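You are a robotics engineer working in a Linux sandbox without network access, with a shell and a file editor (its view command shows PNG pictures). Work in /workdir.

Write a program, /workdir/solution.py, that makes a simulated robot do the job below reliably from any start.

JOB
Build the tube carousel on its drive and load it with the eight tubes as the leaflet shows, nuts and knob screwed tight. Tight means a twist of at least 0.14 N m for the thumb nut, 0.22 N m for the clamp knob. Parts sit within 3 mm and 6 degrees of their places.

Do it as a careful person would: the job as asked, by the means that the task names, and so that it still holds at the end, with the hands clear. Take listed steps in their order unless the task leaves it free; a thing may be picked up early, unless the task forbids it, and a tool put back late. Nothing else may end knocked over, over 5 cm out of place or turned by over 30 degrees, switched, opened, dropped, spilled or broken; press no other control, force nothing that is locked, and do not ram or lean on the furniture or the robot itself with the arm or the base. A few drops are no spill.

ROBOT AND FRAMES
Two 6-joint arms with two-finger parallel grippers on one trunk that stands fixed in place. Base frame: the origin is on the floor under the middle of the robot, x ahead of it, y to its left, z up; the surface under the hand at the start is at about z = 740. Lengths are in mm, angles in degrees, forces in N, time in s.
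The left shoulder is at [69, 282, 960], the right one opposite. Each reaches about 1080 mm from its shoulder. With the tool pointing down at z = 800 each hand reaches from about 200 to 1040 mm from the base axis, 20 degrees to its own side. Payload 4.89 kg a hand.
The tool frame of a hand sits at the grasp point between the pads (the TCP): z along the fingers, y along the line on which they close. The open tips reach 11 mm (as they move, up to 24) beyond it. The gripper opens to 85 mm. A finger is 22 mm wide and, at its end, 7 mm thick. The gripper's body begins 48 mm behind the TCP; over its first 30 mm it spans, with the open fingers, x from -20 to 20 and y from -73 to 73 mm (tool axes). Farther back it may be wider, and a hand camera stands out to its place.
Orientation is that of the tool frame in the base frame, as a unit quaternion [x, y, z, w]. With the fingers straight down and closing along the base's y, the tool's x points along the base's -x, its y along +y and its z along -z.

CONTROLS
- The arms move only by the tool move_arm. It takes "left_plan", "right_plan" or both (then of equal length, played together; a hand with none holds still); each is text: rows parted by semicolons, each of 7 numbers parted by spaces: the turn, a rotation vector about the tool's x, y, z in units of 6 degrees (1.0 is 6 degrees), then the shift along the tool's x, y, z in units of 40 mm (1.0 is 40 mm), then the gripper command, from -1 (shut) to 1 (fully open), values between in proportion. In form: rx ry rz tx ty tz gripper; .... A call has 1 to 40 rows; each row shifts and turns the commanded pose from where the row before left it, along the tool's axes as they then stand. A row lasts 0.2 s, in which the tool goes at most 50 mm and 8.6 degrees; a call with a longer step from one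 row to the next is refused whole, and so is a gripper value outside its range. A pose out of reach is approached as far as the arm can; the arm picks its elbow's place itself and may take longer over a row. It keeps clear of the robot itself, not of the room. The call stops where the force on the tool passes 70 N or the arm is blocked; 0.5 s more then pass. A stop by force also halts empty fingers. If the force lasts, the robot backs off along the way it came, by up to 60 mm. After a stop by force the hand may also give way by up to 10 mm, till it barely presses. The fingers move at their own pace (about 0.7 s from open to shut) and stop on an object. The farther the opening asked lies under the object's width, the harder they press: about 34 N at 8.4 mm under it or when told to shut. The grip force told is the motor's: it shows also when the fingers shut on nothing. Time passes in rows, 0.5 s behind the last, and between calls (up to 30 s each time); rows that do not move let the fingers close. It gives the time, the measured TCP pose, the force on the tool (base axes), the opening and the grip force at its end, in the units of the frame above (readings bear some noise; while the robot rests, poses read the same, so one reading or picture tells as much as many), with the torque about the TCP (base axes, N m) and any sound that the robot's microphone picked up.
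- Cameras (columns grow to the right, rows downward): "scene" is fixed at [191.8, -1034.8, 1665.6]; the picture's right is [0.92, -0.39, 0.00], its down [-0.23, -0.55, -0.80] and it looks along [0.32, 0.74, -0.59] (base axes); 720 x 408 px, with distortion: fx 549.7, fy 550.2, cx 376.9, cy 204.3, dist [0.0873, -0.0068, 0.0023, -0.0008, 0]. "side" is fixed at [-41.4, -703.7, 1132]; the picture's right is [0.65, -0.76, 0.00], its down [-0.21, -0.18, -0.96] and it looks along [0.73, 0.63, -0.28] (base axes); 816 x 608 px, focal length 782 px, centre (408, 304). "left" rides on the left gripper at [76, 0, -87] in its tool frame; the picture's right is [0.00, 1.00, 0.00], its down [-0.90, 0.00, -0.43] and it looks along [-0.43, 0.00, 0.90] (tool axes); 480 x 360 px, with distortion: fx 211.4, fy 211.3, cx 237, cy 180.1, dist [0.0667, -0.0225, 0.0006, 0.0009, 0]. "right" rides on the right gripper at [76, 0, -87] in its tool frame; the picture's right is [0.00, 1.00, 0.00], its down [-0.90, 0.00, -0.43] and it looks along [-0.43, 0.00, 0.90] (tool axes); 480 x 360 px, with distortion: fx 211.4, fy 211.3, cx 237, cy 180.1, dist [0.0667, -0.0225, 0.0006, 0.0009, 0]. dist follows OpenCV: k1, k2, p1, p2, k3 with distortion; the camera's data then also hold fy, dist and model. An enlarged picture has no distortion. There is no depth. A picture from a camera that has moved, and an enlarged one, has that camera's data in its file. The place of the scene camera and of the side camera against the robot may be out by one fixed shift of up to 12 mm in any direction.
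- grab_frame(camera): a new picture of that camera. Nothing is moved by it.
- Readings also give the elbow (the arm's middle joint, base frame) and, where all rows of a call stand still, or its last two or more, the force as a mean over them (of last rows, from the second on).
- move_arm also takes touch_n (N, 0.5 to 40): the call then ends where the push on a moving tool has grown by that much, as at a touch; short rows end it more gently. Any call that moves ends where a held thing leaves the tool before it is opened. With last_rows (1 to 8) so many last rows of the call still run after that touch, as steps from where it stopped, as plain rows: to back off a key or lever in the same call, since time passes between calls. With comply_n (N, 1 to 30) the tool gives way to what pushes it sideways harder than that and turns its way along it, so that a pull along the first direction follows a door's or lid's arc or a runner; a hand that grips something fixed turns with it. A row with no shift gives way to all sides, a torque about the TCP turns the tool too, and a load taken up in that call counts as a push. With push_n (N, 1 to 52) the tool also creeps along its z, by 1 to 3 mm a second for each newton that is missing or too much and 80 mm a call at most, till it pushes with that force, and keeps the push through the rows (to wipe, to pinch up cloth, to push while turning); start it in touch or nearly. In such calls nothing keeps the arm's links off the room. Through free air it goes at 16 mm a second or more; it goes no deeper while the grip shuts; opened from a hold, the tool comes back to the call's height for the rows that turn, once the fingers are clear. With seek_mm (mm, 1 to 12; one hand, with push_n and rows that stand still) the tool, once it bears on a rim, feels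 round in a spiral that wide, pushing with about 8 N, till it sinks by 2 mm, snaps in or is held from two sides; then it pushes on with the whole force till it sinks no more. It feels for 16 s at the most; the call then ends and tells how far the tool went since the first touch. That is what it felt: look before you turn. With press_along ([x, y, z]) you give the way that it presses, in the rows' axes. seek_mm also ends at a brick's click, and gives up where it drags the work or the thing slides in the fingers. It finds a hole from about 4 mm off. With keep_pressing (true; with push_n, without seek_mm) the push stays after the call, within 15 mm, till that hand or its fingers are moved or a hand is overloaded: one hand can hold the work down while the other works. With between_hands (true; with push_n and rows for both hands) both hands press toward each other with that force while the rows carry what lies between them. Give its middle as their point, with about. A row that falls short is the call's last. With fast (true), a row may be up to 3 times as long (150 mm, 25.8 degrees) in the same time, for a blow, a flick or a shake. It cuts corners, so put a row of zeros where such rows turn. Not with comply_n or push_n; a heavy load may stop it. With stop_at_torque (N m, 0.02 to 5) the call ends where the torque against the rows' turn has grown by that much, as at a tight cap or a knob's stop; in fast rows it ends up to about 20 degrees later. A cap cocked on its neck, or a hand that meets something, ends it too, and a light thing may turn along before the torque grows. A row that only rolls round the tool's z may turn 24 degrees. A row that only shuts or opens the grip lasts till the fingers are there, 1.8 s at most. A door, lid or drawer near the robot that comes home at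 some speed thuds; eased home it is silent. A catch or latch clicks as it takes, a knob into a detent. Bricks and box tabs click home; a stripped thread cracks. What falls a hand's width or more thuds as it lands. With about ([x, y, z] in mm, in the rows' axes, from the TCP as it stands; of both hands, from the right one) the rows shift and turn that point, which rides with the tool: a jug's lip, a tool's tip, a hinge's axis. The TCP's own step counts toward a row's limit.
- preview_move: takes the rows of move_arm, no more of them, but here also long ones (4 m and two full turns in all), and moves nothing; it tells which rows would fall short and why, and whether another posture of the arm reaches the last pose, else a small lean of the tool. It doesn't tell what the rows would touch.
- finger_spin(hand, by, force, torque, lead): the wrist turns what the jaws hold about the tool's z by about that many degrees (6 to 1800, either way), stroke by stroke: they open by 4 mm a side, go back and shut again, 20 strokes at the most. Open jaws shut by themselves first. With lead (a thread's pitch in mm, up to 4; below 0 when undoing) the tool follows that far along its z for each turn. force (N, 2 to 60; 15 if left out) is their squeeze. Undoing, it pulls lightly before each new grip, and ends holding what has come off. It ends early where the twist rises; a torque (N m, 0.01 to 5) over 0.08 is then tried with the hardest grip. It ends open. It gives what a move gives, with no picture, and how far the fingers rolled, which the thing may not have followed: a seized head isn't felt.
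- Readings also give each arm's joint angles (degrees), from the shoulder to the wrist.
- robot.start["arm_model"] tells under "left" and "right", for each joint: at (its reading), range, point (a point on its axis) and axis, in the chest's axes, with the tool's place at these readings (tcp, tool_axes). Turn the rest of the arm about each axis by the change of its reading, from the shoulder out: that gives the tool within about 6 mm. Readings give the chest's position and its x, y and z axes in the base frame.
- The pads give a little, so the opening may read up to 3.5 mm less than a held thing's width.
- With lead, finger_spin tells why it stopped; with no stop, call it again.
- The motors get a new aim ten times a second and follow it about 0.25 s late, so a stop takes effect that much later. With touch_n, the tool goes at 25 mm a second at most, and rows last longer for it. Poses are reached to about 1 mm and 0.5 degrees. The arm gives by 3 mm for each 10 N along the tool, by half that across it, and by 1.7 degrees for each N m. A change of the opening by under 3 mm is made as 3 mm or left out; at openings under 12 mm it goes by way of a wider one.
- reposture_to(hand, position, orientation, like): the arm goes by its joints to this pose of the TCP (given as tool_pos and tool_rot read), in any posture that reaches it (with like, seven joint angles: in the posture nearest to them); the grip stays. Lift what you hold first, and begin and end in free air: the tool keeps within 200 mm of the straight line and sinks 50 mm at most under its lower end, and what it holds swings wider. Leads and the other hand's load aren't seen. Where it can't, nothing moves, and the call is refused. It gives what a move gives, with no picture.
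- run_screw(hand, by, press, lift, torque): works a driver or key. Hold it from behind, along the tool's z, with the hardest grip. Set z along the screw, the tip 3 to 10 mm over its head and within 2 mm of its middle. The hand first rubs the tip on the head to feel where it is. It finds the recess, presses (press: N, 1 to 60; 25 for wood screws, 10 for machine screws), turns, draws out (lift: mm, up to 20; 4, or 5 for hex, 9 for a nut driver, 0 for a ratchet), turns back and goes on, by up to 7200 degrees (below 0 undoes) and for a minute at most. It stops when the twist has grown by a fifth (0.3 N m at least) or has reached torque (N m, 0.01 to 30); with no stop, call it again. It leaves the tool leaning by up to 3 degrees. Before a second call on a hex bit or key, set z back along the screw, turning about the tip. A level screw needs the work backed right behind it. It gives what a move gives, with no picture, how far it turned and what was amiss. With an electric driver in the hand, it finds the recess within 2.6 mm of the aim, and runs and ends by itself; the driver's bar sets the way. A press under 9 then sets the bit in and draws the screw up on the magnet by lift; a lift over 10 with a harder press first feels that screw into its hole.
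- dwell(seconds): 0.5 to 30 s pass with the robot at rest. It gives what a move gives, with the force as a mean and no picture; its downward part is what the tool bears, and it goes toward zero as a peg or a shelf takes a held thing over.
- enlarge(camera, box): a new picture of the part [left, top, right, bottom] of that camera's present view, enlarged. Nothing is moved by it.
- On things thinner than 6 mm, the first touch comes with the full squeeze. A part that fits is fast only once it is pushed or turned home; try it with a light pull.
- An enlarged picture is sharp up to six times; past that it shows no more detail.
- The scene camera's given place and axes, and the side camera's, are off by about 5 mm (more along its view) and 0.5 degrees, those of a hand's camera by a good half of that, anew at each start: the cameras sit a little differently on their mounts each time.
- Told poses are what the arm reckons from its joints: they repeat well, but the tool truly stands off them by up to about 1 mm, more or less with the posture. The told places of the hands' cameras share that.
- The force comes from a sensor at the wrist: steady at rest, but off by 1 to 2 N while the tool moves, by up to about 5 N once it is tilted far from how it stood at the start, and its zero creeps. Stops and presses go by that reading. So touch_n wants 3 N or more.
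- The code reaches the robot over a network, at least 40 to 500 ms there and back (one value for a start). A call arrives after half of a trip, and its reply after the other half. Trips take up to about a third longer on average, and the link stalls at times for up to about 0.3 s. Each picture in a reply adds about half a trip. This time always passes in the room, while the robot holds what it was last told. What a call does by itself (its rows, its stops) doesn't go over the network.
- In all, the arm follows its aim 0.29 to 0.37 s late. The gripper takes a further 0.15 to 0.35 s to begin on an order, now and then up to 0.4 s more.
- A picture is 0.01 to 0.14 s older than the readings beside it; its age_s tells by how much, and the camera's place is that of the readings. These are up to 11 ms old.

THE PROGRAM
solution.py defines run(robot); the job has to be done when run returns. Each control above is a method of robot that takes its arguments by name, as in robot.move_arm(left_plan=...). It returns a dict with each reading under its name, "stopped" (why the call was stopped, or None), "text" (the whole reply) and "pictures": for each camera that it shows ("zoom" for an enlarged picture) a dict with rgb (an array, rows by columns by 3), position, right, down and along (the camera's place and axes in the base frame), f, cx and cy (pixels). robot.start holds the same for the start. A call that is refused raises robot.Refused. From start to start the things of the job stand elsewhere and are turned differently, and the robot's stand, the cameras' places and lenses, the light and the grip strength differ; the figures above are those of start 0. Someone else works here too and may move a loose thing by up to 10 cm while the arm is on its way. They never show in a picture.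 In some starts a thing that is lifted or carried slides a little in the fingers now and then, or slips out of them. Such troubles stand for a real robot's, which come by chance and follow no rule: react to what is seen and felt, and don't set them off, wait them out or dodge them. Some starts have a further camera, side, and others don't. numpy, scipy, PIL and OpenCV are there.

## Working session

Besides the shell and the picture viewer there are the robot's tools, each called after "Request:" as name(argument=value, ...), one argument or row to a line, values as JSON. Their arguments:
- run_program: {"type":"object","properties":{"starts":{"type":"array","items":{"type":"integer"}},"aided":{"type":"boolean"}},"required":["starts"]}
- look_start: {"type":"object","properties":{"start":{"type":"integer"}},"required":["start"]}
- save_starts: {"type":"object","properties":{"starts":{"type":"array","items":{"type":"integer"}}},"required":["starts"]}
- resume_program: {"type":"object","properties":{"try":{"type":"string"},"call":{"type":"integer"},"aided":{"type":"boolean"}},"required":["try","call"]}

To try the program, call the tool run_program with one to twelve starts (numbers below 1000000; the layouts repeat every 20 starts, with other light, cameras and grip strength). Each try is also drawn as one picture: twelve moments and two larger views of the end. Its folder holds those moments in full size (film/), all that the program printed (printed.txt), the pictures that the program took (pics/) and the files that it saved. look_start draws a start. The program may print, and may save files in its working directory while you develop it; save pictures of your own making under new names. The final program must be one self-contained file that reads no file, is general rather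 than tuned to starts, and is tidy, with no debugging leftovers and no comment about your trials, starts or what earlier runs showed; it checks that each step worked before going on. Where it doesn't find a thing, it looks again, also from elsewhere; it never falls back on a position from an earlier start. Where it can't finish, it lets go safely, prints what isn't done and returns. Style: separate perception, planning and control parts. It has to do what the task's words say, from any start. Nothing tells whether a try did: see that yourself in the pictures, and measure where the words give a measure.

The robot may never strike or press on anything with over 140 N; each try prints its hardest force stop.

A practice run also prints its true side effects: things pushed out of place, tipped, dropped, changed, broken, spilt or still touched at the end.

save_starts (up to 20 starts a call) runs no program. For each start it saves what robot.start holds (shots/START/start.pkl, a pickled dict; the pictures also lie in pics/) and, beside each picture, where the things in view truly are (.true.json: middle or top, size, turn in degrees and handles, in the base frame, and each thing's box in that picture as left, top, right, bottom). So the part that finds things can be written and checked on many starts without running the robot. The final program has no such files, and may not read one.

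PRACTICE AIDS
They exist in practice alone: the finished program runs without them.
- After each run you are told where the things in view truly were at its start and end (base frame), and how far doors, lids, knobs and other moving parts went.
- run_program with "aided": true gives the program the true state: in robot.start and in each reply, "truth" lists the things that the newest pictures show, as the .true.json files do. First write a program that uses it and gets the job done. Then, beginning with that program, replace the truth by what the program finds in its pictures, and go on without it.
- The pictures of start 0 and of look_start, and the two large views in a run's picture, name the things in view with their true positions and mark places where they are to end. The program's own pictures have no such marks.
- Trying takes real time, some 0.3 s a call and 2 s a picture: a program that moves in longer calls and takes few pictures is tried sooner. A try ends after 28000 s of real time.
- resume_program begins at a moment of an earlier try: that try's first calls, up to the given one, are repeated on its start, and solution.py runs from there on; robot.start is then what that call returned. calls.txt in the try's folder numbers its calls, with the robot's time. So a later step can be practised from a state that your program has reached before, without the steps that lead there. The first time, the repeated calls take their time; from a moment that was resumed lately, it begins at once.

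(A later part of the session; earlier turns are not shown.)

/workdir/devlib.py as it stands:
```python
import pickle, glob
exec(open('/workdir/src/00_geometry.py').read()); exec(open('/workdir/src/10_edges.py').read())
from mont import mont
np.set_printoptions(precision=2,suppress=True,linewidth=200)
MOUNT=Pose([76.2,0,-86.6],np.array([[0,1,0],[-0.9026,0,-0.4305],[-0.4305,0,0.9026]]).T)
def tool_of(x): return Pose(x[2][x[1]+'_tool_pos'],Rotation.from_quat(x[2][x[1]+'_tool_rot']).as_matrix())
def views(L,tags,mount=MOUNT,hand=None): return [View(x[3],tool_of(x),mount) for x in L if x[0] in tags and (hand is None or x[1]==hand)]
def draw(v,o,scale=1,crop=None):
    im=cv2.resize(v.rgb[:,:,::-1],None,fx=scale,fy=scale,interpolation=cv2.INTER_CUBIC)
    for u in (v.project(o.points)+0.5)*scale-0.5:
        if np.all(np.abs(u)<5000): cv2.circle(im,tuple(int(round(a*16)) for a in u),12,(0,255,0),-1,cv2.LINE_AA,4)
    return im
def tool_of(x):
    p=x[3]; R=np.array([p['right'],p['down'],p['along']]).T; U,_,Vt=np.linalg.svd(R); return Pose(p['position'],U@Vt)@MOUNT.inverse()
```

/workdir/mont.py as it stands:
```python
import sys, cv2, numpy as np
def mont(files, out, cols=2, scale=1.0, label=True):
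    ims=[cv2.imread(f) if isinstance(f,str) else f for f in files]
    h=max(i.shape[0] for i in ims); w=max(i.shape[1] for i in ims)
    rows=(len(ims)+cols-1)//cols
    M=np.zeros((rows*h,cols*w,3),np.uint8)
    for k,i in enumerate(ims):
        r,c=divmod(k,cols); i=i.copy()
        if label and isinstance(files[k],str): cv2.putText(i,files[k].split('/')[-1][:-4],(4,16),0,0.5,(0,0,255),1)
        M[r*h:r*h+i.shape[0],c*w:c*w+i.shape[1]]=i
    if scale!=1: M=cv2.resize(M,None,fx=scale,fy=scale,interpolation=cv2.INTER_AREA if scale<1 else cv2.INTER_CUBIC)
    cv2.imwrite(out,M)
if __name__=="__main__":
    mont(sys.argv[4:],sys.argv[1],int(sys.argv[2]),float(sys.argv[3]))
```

Request:
run_program(
  starts=[0,1,2,3,4,5,6,7,8,9],
)

```text
start 0: the program ran to its end; ended at 23 s after 41 calls; force stops 0; side effects: none; picture: runs/012_start0/film.png
truly, at the start (base frame, mm): thrust ring middle [506.0, -94.0, 746.0], turned -76.0 degrees; lower disc middle [642.0, 231.0, 772.0], turned -94.0 degrees; upper disc middle [693.0, -253.0, 751.0], turned -90.0 degrees; spacer middle [764.0, 434.0, 760.0], turned 144.0 degrees; spacer middle [946.0, 157.0, 760.0], turned 164.0 degrees; spacer middle [712.0, 436.0, 760.0], turned -96.0 degrees; spacer middle [931.0, 347.0, 760.0], turned -76.0 degrees; cream-capped saline tube middle [805.0, 300.0, 794.0], turned -90.0 degrees; cream-capped saline tube middle [853.0, 250.0, 794.0], turned -90.0 degrees; blue-capped broth tube middle [805.0, 200.0, 794.0], turned -90.0 degrees; blue-capped broth tube middle [853.0, 150.0, 794.0], turned -90.0 degrees; blue-capped broth tube middle [805.0, 250.0, 794.0], turned -90.0 degrees; blue-capped broth tube middle [853.0, 300.0, 794.0], turned -90.0 degrees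; cream-capped saline tube middle [853.0, 200.0, 794.0], turned -90.0 degrees; cream-capped saline tube middle [805.0, 150.0, 794.0], turned -90.0 degrees; thumb nut middle [440.0, -33.0, 747.0], turned 14.0 degrees
truly, at the end (base frame, mm): thrust ring middle [506.0, -94.0, 746.0], turned -76.0 degrees; lower disc middle [642.0, 231.0, 772.0], turned -94.0 degrees; upper disc middle [693.0, -253.0, 751.0], turned -90.0 degrees; spacer middle [764.0, 434.0, 760.0], turned 144.0 degrees; spacer middle [946.0, 157.0, 760.0], turned 164.0 degrees; spacer middle [712.0, 436.0, 760.0], turned -96.0 degrees; spacer middle [931.0, 347.0, 760.0], turned -76.0 degrees; cream-capped saline tube middle [805.0, 300.0, 794.0], turned -90.0 degrees; cream-capped saline tube middle [853.0, 250.0, 794.0], turned -90.0 degrees; blue-capped broth tube middle [805.0, 200.0, 794.0], turned -90.0 degrees; blue-capped broth tube middle [853.0, 150.0, 794.0], turned -90.0 degrees; blue-capped broth tube middle [805.0, 250.0, 794.0], turned -90.0 degrees; blue-capped broth tube middle [853.0, 300.0, 794.0], turned -90.0 degrees; cream-capped saline tube middle [853.0, 200.0, 794.0], turned -90.0 degrees; cream-capped saline tube middle [805.0, 150.0, 794.0], turned -90.0 degrees; thumb nut middle [440.0, -33.0, 747.0], turned 14.0 degrees

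start 1: the program ran to its end; ended at 33 s after 41 calls; force stops 0; side effects: none; picture: runs/012_start1/film.png
truly, at the start (base frame, mm): thrust ring middle [425.0, 25.0, 746.0], turned -40.0 degrees; lower disc middle [660.0, 285.0, 772.0], turned -101.0 degrees; upper disc middle [697.0, -173.0, 751.0], turned -91.0 degrees; spacer middle [514.0, -19.0, 760.0], turned 47.0 degrees; spacer middle [995.0, 331.0, 760.0], turned -46.0 degrees; spacer middle [594.0, 422.0, 760.0], turned 50.0 degrees; spacer middle [702.0, 555.0, 760.0], turned -98.0 degrees; cream-capped saline tube middle [805.0, 350.0, 794.0], turned -90.0 degrees; cream-capped saline tube middle [853.0, 300.0, 794.0], turned -90.0 degrees; blue-capped broth tube middle [805.0, 250.0, 794.0], turned -90.0 degrees; blue-capped broth tube middle [853.0, 200.0, 794.0], turned -90.0 degrees; blue-capped broth tube middle [805.0, 300.0, 794.0], turned -90.0 degrees; blue-capped broth tube middle [853.0, 350.0, 794.0], turned -90.0 degrees; cream-capped saline tube middle [853.0, 250.0, 794.0], turned -90.0 degrees; cream-capped saline tube middle [805.0, 200.0, 794.0], turned -90.0 degrees; thumb nut middle [561.0, -45.0, 747.0], turned 22.0 degrees
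truly, at the end (base frame, mm): thrust ring middle [425.0, 25.0, 746.0], turned -40.0 degrees; lower disc middle [660.0, 285.0, 772.0], turned -101.0 degrees; upper disc middle [697.0, -173.0, 751.0], turned -91.0 degrees; spacer middle [514.0, -19.0, 760.0], turned 47.0 degrees; spacer middle [995.0, 331.0, 760.0], turned -46.0 degrees; spacer middle [594.0, 422.0, 760.0], turned 50.0 degrees; spacer middle [702.0, 555.0, 760.0], turned -98.0 degrees; cream-capped saline tube middle [805.0, 350.0, 794.0], turned -90.0 degrees; cream-capped saline tube middle [853.0, 300.0, 794.0], turned -90.0 degrees; blue-capped broth tube middle [805.0, 250.0, 794.0], turned -90.0 degrees; blue-capped broth tube middle [853.0, 200.0, 794.0], turned -90.0 degrees; blue-capped broth tube middle [805.0, 300.0, 794.0], turned -90.0 degrees; blue-capped broth tube middle [853.0, 350.0, 794.0], turned -90.0 degrees; cream-capped saline tube middle [853.0, 250.0, 794.0], turned -90.0 degrees; cream-capped saline tube middle [805.0, 200.0, 794.0], turned -90.0 degrees; thumb nut middle [561.0, -45.0, 747.0], turned 22.0 degrees

start 2: the program ran to its end; ended at 34 s after 41 calls; force stops 0; side effects: none; picture: runs/012_start2/film.png
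truly, at the start (base frame, mm): thrust ring middle [487.0, 322.0, 746.0], turned -108.0 degrees; lower disc middle [671.0, 250.0, 772.0], turned -92.0 degrees; upper disc middle [717.0, -159.0, 751.0], turned -87.0 degrees; spacer middle [703.0, 410.0, 760.0], turned 137.0 degrees; spacer middle [635.0, 521.0, 760.0], turned -32.0 degrees; spacer middle [908.0, 440.0, 760.0], turned -71.0 degrees; spacer middle [503.0, 111.0, 760.0], turned 129.0 degrees; cream-capped saline tube middle [805.0, 350.0, 794.0], turned -90.0 degrees; cream-capped saline tube middle [853.0, 300.0, 794.0], turned -90.0 degrees; blue-capped broth tube middle [805.0, 250.0, 794.0], turned -90.0 degrees; blue-capped broth tube middle [853.0, 200.0, 794.0], turned -90.0 degrees; blue-capped broth tube middle [805.0, 300.0, 794.0], turned -90.0 degrees; blue-capped broth tube middle [853.0, 350.0, 794.0], turned -90.0 degrees; cream-capped saline tube middle [853.0, 250.0, 794.0], turned -90.0 degrees; cream-capped saline tube middle [805.0, 200.0, 794.0], turned -90.0 degrees; thumb nut middle [737.0, -294.0, 747.0], turned -80.0 degrees
truly, at the end (base frame, mm): thrust ring middle [487.0, 322.0, 746.0], turned -108.0 degrees; lower disc middle [671.0, 250.0, 772.0], turned -92.0 degrees; upper disc middle [717.0, -159.0, 751.0], turned -87.0 degrees; spacer middle [703.0, 410.0, 760.0], turned 137.0 degrees; spacer middle [635.0, 521.0, 760.0], turned -32.0 degrees; spacer middle [908.0, 440.0, 760.0], turned -71.0 degrees; spacer middle [503.0, 111.0, 760.0], turned 129.0 degrees; cream-capped saline tube middle [805.0, 350.0, 794.0], turned -90.0 degrees; cream-capped saline tube middle [853.0, 300.0, 794.0], turned -90.0 degrees; blue-capped broth tube middle [805.0, 250.0, 794.0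], turned -90.0 degrees; blue-capped broth tube middle [853.0, 200.0, 794.0], turned -90.0 degrees; blue-capped broth tube middle [805.0, 300.0, 794.0], turned -90.0 degrees; blue-capped broth tube middle [853.0, 350.0, 794.0], turned -90.0 degrees; cream-capped saline tube middle [853.0, 250.0, 794.0], turned -90.0 degrees; cream-capped saline tube middle [805.0, 200.0, 794.0], turned -90.0 degrees; thumb nut middle [737.0, -294.0, 747.0], turned -80.0 degrees

start 3: the program ran to its end; ended at 38 s after 41 calls; force stops 0; side effects: none; picture: runs/012_start3/film.png
truly, at the start (base frame, mm): thrust ring middle [604.0, 420.0, 746.0], turned 156.0 degrees; lower disc middle [583.0, 230.0, 772.0], turned -88.0 degrees; upper disc middle [643.0, -233.0, 751.0], turned -76.0 degrees; spacer middle [446.0, 94.0, 760.0], turned -78.0 degrees; spacer middle [504.0, 429.0, 760.0], turned -160.0 degrees; spacer middle [827.0, 423.0, 760.0], turned 158.0 degrees; spacer middle [665.0, 367.0, 760.0], turned -96.0 degrees; cream-capped saline tube middle [755.0, 300.0, 794.0], turned -90.0 degrees; cream-capped saline tube middle [803.0, 250.0, 794.0], turned -90.0 degrees; blue-capped broth tube middle [755.0, 200.0, 794.0], turned -90.0 degrees; blue-capped broth tube middle [803.0, 150.0, 794.0], turned -90.0 degrees; blue-capped broth tube middle [755.0, 250.0, 794.0], turned -90.0 degrees; blue-capped broth tube middle [803.0, 300.0, 794.0], turned -90.0 degrees; cream-capped saline tube middle [803.0, 200.0, 794.0], turned -90.0 degrees; cream-capped saline tube middle [755.0, 150.0, 794.0], turned -90.0 degrees; thumb nut middle [469.0, -253.0, 747.0], turned 26.0 degrees
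truly, at the end (base frame, mm): thrust ring middle [604.0, 420.0, 746.0], turned 156.0 degrees; lower disc middle [583.0, 230.0, 772.0], turned -88.0 degrees; upper disc middle [643.0, -233.0, 751.0], turned -76.0 degrees; spacer middle [446.0, 94.0, 760.0], turned -78.0 degrees; spacer middle [504.0, 429.0, 760.0], turned -160.0 degrees; spacer middle [827.0, 423.0, 760.0], turned 158.0 degrees; spacer middle [665.0, 367.0, 760.0], turned -96.0 degrees; cream-capped saline tube middle [755.0, 300.0, 794.0], turned -90.0 degrees; cream-capped saline tube middle [803.0, 250.0, 794.0], turned -90.0 degrees; blue-capped broth tube middle [755.0, 200.0, 794.0], turned -90.0 degrees; blue-capped broth tube middle [803.0, 150.0, 794.0], turned -90.0 degrees; blue-capped broth tube middle [755.0, 250.0, 794.0], turned -90.0 degrees; blue-capped broth tube middle [803.0, 300.0, 794.0], turned -90.0 degrees; cream-capped saline tube middle [803.0, 200.0, 794.0], turned -90.0 degrees; cream-capped saline tube middle [755.0, 150.0, 794.0], turned -90.0 degrees; thumb nut middle [469.0, -253.0, 747.0], turned 26.0 degrees

start 4: the program ran to its end; ended at 31 s after 41 calls; force stops 0; side effects: none; picture: runs/012_start4/film.png
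truly, at the start (base frame, mm): thrust ring middle [410.0, -129.0, 746.0], turned 20.0 degrees; lower disc middle [583.0, 189.0, 772.0], turned -76.0 degrees; upper disc middle [668.0, -424.0, 751.0], turned 3.0 degrees; spacer middle [388.0, 40.0, 760.0], turned -148.0 degrees; spacer middle [680.0, 414.0, 760.0], turned -70.0 degrees; spacer middle [397.0, 285.0, 760.0], turned 77.0 degrees; spacer middle [866.0, 141.0, 760.0], turned -105.0 degrees; cream-capped saline tube middle [755.0, 300.0, 794.0], turned -90.0 degrees; cream-capped saline tube middle [803.0, 250.0, 794.0], turned -90.0 degrees; blue-capped broth tube middle [755.0, 200.0, 794.0], turned -90.0 degrees; blue-capped broth tube middle [803.0, 150.0, 794.0], turned -90.0 degrees; blue-capped broth tube middle [755.0, 250.0, 794.0], turned -90.0 degrees; blue-capped broth tube middle [803.0, 300.0, 794.0], turned -90.0 degrees; cream-capped saline tube middle [803.0, 200.0, 794.0], turned -90.0 degrees; cream-capped saline tube middle [755.0, 150.0, 794.0], turned -90.0 degrees; thumb nut middle [502.0, -185.0, 747.0], turned -155.0 degrees
truly, at the end (base frame, mm): thrust ring middle [410.0, -129.0, 746.0], turned 20.0 degrees; lower disc middle [583.0, 189.0, 772.0], turned -76.0 degrees; upper disc middle [668.0, -424.0, 751.0], turned 3.0 degrees; spacer middle [388.0, 40.0, 760.0], turned -148.0 degrees; spacer middle [680.0, 414.0, 760.0], turned -70.0 degrees; spacer middle [397.0, 285.0, 760.0], turned 77.0 degrees; spacer middle [866.0, 141.0, 760.0], turned -105.0 degrees; cream-capped saline tube middle [755.0, 300.0, 794.0], turned -90.0 degrees; cream-capped saline tube middle [803.0, 250.0, 794.0], turned -90.0 degrees; blue-capped broth tube middle [755.0, 200.0, 794.0],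 turned -90.0 degrees; blue-capped broth tube middle [803.0, 150.0, 794.0], turned -90.0 degrees; blue-capped broth tube middle [755.0, 250.0, 794.0], turned -90.0 degrees; blue-capped broth tube middle [803.0, 300.0, 794.0], turned -90.0 degrees; cream-capped saline tube middle [803.0, 200.0, 794.0], turned -90.0 degrees; cream-capped saline tube middle [755.0, 150.0, 794.0], turned -90.0 degrees; thumb nut middle [502.0, -185.0, 747.0], turned -155.0 degrees

start 5: the program ran to its end; ended at 27 s after 41 calls; force stops 0; side effects: none; picture: runs/012_start5/film.png
truly, at the start (base frame, mm): thrust ring middle [591.0, 387.0, 746.0], turned 83.0 degrees; lower disc middle [607.0, 208.0, 772.0], turned -85.0 degrees; upper disc middle [558.0, -225.0, 751.0], turned -89.0 degrees; spacer middle [885.0, 341.0, 760.0], turned -33.0 degrees; spacer middle [718.0, 67.0, 760.0], turned -123.0 degrees; spacer middle [446.0, 176.0, 760.0], turned 103.0 degrees; spacer middle [925.0, 163.0, 760.0], turned -34.0 degrees; cream-capped saline tube middle [755.0, 300.0, 794.0], turned -90.0 degrees; cream-capped saline tube middle [803.0, 250.0, 794.0], turned -90.0 degrees; blue-capped broth tube middle [755.0, 200.0, 794.0], turned -90.0 degrees; blue-capped broth tube middle [803.0, 150.0, 794.0], turned -90.0 degrees; blue-capped broth tube middle [755.0, 250.0, 794.0], turned -90.0 degrees; blue-capped broth tube middle [803.0, 300.0, 794.0], turned -90.0 degrees; cream-capped saline tube middle [803.0, 200.0, 794.0], turned -90.0 degrees; cream-capped saline tube middle [755.0, 150.0, 794.0], turned -90.0 degrees; thumb nut middle [576.0, -369.0, 747.0], turned -139.0 degrees
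truly, at the end (base frame, mm): thrust ring middle [591.0, 387.0, 746.0], turned 83.0 degrees; lower disc middle [607.0, 208.0, 772.0], turned -85.0 degrees; upper disc middle [558.0, -225.0, 751.0], turned -89.0 degrees; spacer middle [885.0, 341.0, 760.0], turned -33.0 degrees; spacer middle [718.0, 67.0, 760.0], turned -123.0 degrees; spacer middle [446.0, 176.0, 760.0], turned 103.0 degrees; spacer middle [925.0, 163.0, 760.0], turned -34.0 degrees; cream-capped saline tube middle [755.0, 300.0, 794.0], turned -90.0 degrees; cream-capped saline tube middle [803.0, 250.0, 794.0], turned -90.0 degrees; blue-capped broth tube middle [755.0, 200.0, 794.0], turned -90.0 degrees; blue-capped broth tube middle [803.0, 150.0, 794.0], turned -90.0 degrees; blue-capped broth tube middle [755.0, 250.0, 794.0], turned -90.0 degrees; blue-capped broth tube middle [803.0, 300.0, 794.0], turned -90.0 degrees; cream-capped saline tube middle [803.0, 200.0, 794.0], turned -90.0 degrees; cream-capped saline tube middle [755.0, 150.0, 794.0], turned -90.0 degrees; thumb nut middle [576.0, -369.0, 747.0], turned -139.0 degrees

start 6: the program ran to its end; ended at 31 s after 41 calls; force stops 0; side effects: none; picture: runs/012_start6/film.png
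truly, at the start (base frame, mm): thrust ring middle [399.0, 119.0, 746.0], turned -14.0 degrees; lower disc middle [582.0, 218.0, 772.0], turned 155.0 degrees; upper disc middle [656.0, -239.0, 751.0], turned -93.0 degrees; spacer middle [766.0, 377.0, 760.0], turned 126.0 degrees; spacer middle [434.0, 323.0, 760.0], turned -177.0 degrees; spacer middle [854.0, 392.0, 760.0], turned 105.0 degrees; spacer middle [658.0, 433.0, 760.0], turned 139.0 degrees; cream-capped saline tube middle [755.0, 300.0, 794.0], turned -90.0 degrees; cream-capped saline tube middle [803.0, 250.0, 794.0], turned -90.0 degrees; blue-capped broth tube middle [755.0, 200.0, 794.0], turned -90.0 degrees; blue-capped broth tube middle [803.0, 150.0, 794.0], turned -90.0 degrees; blue-capped broth tube middle [755.0, 250.0, 794.0], turned -90.0 degrees; blue-capped broth tube middle [803.0, 300.0, 794.0], turned -90.0 degrees; cream-capped saline tube middle [803.0, 200.0, 794.0], turned -90.0 degrees; cream-capped saline tube middle [755.0, 150.0, 794.0], turned -90.0 degrees; thumb nut middle [583.0, -387.0, 747.0], turned -170.0 degrees
truly, at the end (base frame, mm): thrust ring middle [399.0, 119.0, 746.0], turned -14.0 degrees; lower disc middle [582.0, 218.0, 772.0], turned 155.0 degrees; upper disc middle [656.0, -239.0, 751.0], turned -93.0 degrees; spacer middle [766.0, 377.0, 760.0], turned 126.0 degrees; spacer middle [434.0, 323.0, 760.0], turned -177.0 degrees; spacer middle [854.0, 392.0, 760.0], turned 105.0 degrees; spacer middle [658.0, 433.0, 760.0], turned 139.0 degrees; cream-capped saline tube middle [755.0, 300.0, 794.0], turned -90.0 degrees; cream-capped saline tube middle [803.0, 250.0, 794.0], turned -90.0 degrees; blue-capped broth tube middle [755.0, 200.0, 794.0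], turned -90.0 degrees; blue-capped broth tube middle [803.0, 150.0, 794.0], turned -90.0 degrees; blue-capped broth tube middle [755.0, 250.0, 794.0], turned -90.0 degrees; blue-capped broth tube middle [803.0, 300.0, 794.0], turned -90.0 degrees; cream-capped saline tube middle [803.0, 200.0, 794.0], turned -90.0 degrees; cream-capped saline tube middle [755.0, 150.0, 794.0], turned -90.0 degrees; thumb nut middle [583.0, -387.0, 747.0], turned -170.0 degrees

start 7: the program ran to its end; ended at 26 s after 41 calls; force stops 0; side effects: none; picture: runs/012_start7/film.png
truly, at the start (base frame, mm): thrust ring middle [527.0, 112.0, 746.0], turned 135.0 degrees; lower disc middle [666.0, 254.0, 772.0], turned -90.0 degrees; upper disc middle [715.0, -150.0, 751.0], turned -81.0 degrees; spacer middle [925.0, 435.0, 760.0], turned -80.0 degrees; spacer middle [793.0, 123.0, 760.0], turned 21.0 degrees; spacer middle [646.0, 386.0, 760.0], turned -119.0 degrees; spacer middle [451.0, 88.0, 760.0], turned -106.0 degrees; cream-capped saline tube middle [805.0, 350.0, 794.0], turned -90.0 degrees; cream-capped saline tube middle [853.0, 300.0, 794.0], turned -90.0 degrees; blue-capped broth tube middle [805.0, 250.0, 794.0], turned -90.0 degrees; blue-capped broth tube middle [853.0, 200.0, 794.0], turned -90.0 degrees; blue-capped broth tube middle [805.0, 300.0, 794.0], turned -90.0 degrees; blue-capped broth tube middle [853.0, 350.0, 794.0], turned -90.0 degrees; cream-capped saline tube middle [853.0, 250.0, 794.0], turned -90.0 degrees; cream-capped saline tube middle [805.0, 200.0, 794.0], turned -90.0 degrees; thumb nut middle [757.0, 73.0, 747.0], turned 54.0 degrees
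truly, at the end (base frame, mm): thrust ring middle [527.0, 112.0, 746.0], turned 135.0 degrees; lower disc middle [666.0, 254.0, 772.0], turned -90.0 degrees; upper disc middle [715.0, -150.0, 751.0], turned -81.0 degrees; spacer middle [925.0, 435.0, 760.0], turned -80.0 degrees; spacer middle [793.0, 123.0, 760.0], turned 21.0 degrees; spacer middle [646.0, 386.0, 760.0], turned -119.0 degrees; spacer middle [451.0, 88.0, 760.0], turned -106.0 degrees; cream-capped saline tube middle [805.0, 350.0, 794.0], turned -90.0 degrees; cream-capped saline tube middle [853.0, 300.0, 794.0], turned -90.0 degrees; blue-capped broth tube middle [805.0, 250.0, 794.0], turned -90.0 degrees; blue-capped broth tube middle [853.0, 200.0, 794.0], turned -90.0 degrees; blue-capped broth tube middle [805.0, 300.0, 794.0], turned -90.0 degrees; blue-capped broth tube middle [853.0, 350.0, 794.0], turned -90.0 degrees; cream-capped saline tube middle [853.0, 250.0, 794.0], turned -90.0 degrees; cream-capped saline tube middle [805.0, 200.0, 794.0], turned -90.0 degrees; thumb nut middle [757.0, 73.0, 747.0], turned 54.0 degrees

start 8: the program ran to its end; ended at 25 s after 41 calls; force stops 0; side effects: none; picture: runs/012_start8/film.png
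truly, at the start (base frame, mm): thrust ring middle [457.0, -117.0, 746.0], turned 56.0 degrees; lower disc middle [636.0, 206.0, 772.0], turned -90.0 degrees; upper disc middle [699.0, -195.0, 751.0], turned -83.0 degrees; spacer middle [649.0, 388.0, 760.0], turned 31.0 degrees; spacer middle [555.0, 368.0, 760.0], turned 26.0 degrees; spacer middle [447.0, 300.0, 760.0], turned 29.0 degrees; spacer middle [974.0, 71.0, 760.0], turned -56.0 degrees; cream-capped saline tube middle [805.0, 300.0, 794.0], turned -90.0 degrees; cream-capped saline tube middle [853.0, 250.0, 794.0], turned -90.0 degrees; blue-capped broth tube middle [805.0, 200.0, 794.0], turned -90.0 degrees; blue-capped broth tube middle [853.0, 150.0, 794.0], turned -90.0 degrees; blue-capped broth tube middle [805.0, 250.0, 794.0], turned -90.0 degrees; blue-capped broth tube middle [853.0, 300.0, 794.0], turned -90.0 degrees; cream-capped saline tube middle [853.0, 200.0, 794.0], turned -90.0 degrees; cream-capped saline tube middle [805.0, 150.0, 794.0], turned -90.0 degrees; thumb nut middle [486.0, 0.0, 747.0], turned -141.0 degrees
truly, at the end (base frame, mm): thrust ring middle [457.0, -117.0, 746.0], turned 56.0 degrees; lower disc middle [636.0, 206.0, 772.0], turned -90.0 degrees; upper disc middle [699.0, -195.0, 751.0], turned -83.0 degrees; spacer middle [649.0, 388.0, 760.0], turned 31.0 degrees; spacer middle [555.0, 368.0, 760.0], turned 26.0 degrees; spacer middle [447.0, 300.0, 760.0], turned 29.0 degrees; spacer middle [974.0, 71.0, 760.0], turned -56.0 degrees; cream-capped saline tube middle [805.0, 300.0, 794.0], turned -90.0 degrees; cream-capped saline tube middle [853.0, 250.0, 794.0], turned -90.0 degrees; blue-capped broth tube middle [805.0, 200.0, 794.0], turned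 -90.0 degrees; blue-capped broth tube middle [853.0, 150.0, 794.0], turned -90.0 degrees; blue-capped broth tube middle [805.0, 250.0, 794.0], turned -90.0 degrees; blue-capped broth tube middle [853.0, 300.0, 794.0], turned -90.0 degrees; cream-capped saline tube middle [853.0, 200.0, 794.0], turned -90.0 degrees; cream-capped saline tube middle [805.0, 150.0, 794.0], turned -90.0 degrees; thumb nut middle [486.0, 0.0, 747.0], turned -141.0 degrees

start 9: the program ran to its end; ended at 41 s after 41 calls; force stops 0; side effects: none; picture: runs/012_start9/film.png
truly, at the start (base frame, mm): thrust ring middle [369.0, -37.0, 746.0], turned -8.0 degrees; lower disc middle [612.0, 240.0, 772.0], turned -96.0 degrees; upper disc middle [624.0, -205.0, 751.0], turned -93.0 degrees; spacer middle [394.0, 175.0, 760.0], turned 164.0 degrees; spacer middle [421.0, 16.0, 760.0], turned 30.0 degrees; spacer middle [636.0, 478.0, 760.0], turned 90.0 degrees; spacer middle [393.0, 87.0, 760.0], turned 55.0 degrees; cream-capped saline tube middle [755.0, 300.0, 794.0], turned -90.0 degrees; cream-capped saline tube middle [803.0, 250.0, 794.0], turned -90.0 degrees; blue-capped broth tube middle [755.0, 200.0, 794.0], turned -90.0 degrees; blue-capped broth tube middle [803.0, 150.0, 794.0], turned -90.0 degrees; blue-capped broth tube middle [755.0, 250.0, 794.0], turned -90.0 degrees; blue-capped broth tube middle [803.0, 300.0, 794.0], turned -90.0 degrees; cream-capped saline tube middle [803.0, 200.0, 794.0], turned -90.0 degrees; cream-capped saline tube middle [755.0, 150.0, 794.0], turned -90.0 degrees; thumb nut middle [608.0, -436.0, 747.0], turned 163.0 degrees
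truly, at the end (base frame, mm): thrust ring middle [369.0, -37.0, 746.0], turned -8.0 degrees; lower disc middle [612.0, 240.0, 772.0], turned -96.0 degrees; upper disc middle [624.0, -205.0, 751.0], turned -93.0 degrees; spacer middle [394.0, 175.0, 760.0], turned 164.0 degrees; spacer middle [421.0, 16.0, 760.0], turned 30.0 degrees; spacer middle [636.0, 478.0, 760.0], turned 90.0 degrees; spacer middle [393.0, 87.0, 760.0], turned 55.0 degrees; cream-capped saline tube middle [755.0, 300.0, 794.0], turned -90.0 degrees; cream-capped saline tube middle [803.0, 250.0, 794.0], turned -90.0 degrees; blue-capped broth tube middle [755.0, 200.0, 794.0], turned -90.0 degrees; blue-capped broth tube middle [803.0, 150.0, 794.0], turned -90.0 degrees; blue-capped broth tube middle [755.0, 250.0, 794.0], turned -90.0 degrees; blue-capped broth tube middle [803.0, 300.0, 794.0], turned -90.0 degrees; cream-capped saline tube middle [803.0, 200.0, 794.0], turned -90.0 degrees; cream-capped saline tube middle [755.0, 150.0, 794.0], turned -90.0 degrees; thumb nut middle [608.0, -436.0, 747.0], turned 163.0 degrees
```

```bash
ls /workdir/runs
```

```text
002_start0
003_start0
004_start1
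004_start8
005_start0
006_start0
007_start0
008_start0
009_start0
010_start0
011_start0
012_start0
012_start1
012_start2
012_start3
012_start4
012_start5
012_start6
012_start7
012_start8
012_start9
```

```bash
cd /workdir && for d in runs/012_*; do stat -c '%y %n' $d/log.pkl $d/solution.py | cut -c12-19,36- | tr '\n' ' '; echo; done; python3 - <<'E'
exec(open('/workdir/devlib.py').read())
ims=[]
for s in range(10):
    L=pickle.load(open(f'/workdir/runs/012_start{s}/log.pkl','rb'))
    ims+=[x[3]['rgb'][:,:,::-1].copy() for x in L if x[0]=='4full']
mont(ims,'view/a.png',4,0.8)
E
```

```text
23:57:39 runs/012_start0/log.pkl 23:57:12 runs/012_start0/solution.py 
23:58:03 runs/012_start1/log.pkl 23:57:35 runs/012_start1/solution.py 
23:57:44 runs/012_start2/log.pkl 23:57:13 runs/012_start2/solution.py 
23:57:45 runs/012_start3/log.pkl 23:57:13 runs/012_start3/solution.py 
23:58:22 runs/012_start4/log.pkl 23:57:55 runs/012_start4/solution.py 
23:58:04 runs/012_start5/log.pkl 23:57:39 runs/012_start5/solution.py 
23:58:19 runs/012_start6/log.pkl 23:57:54 runs/012_start6/solution.py 
23:58:01 runs/012_start7/log.pkl 23:57:36 runs/012_start7/solution.py 
23:57:38 runs/012_start8/log.pkl 23:57:12 runs/012_start8/solution.py 
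23:58:08 runs/012_start9/log.pkl 23:57:37 runs/012_start9/solution.py 
```

View /workdir/view/a.png

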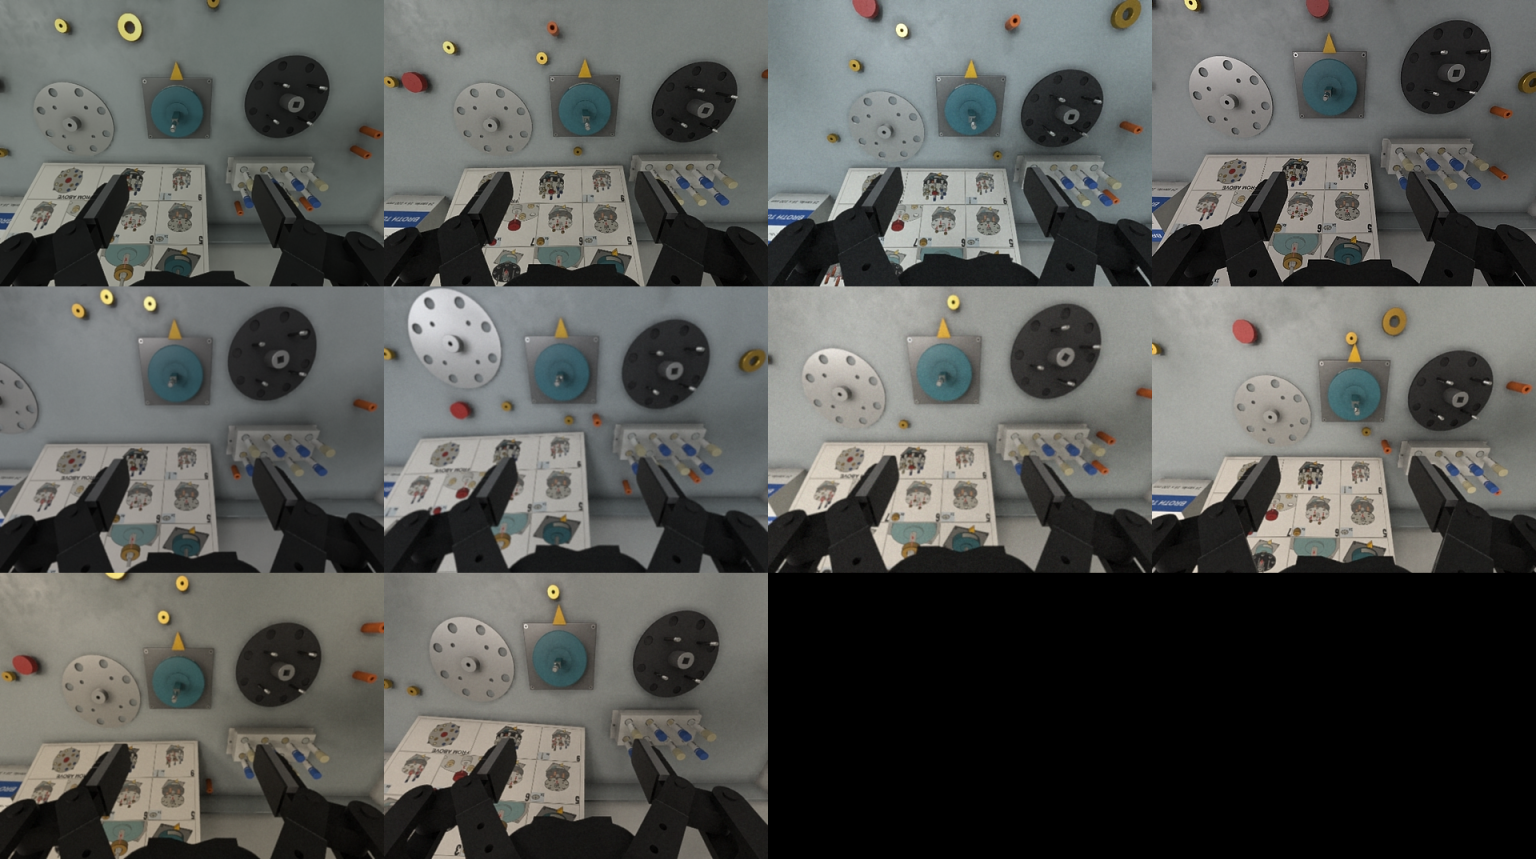

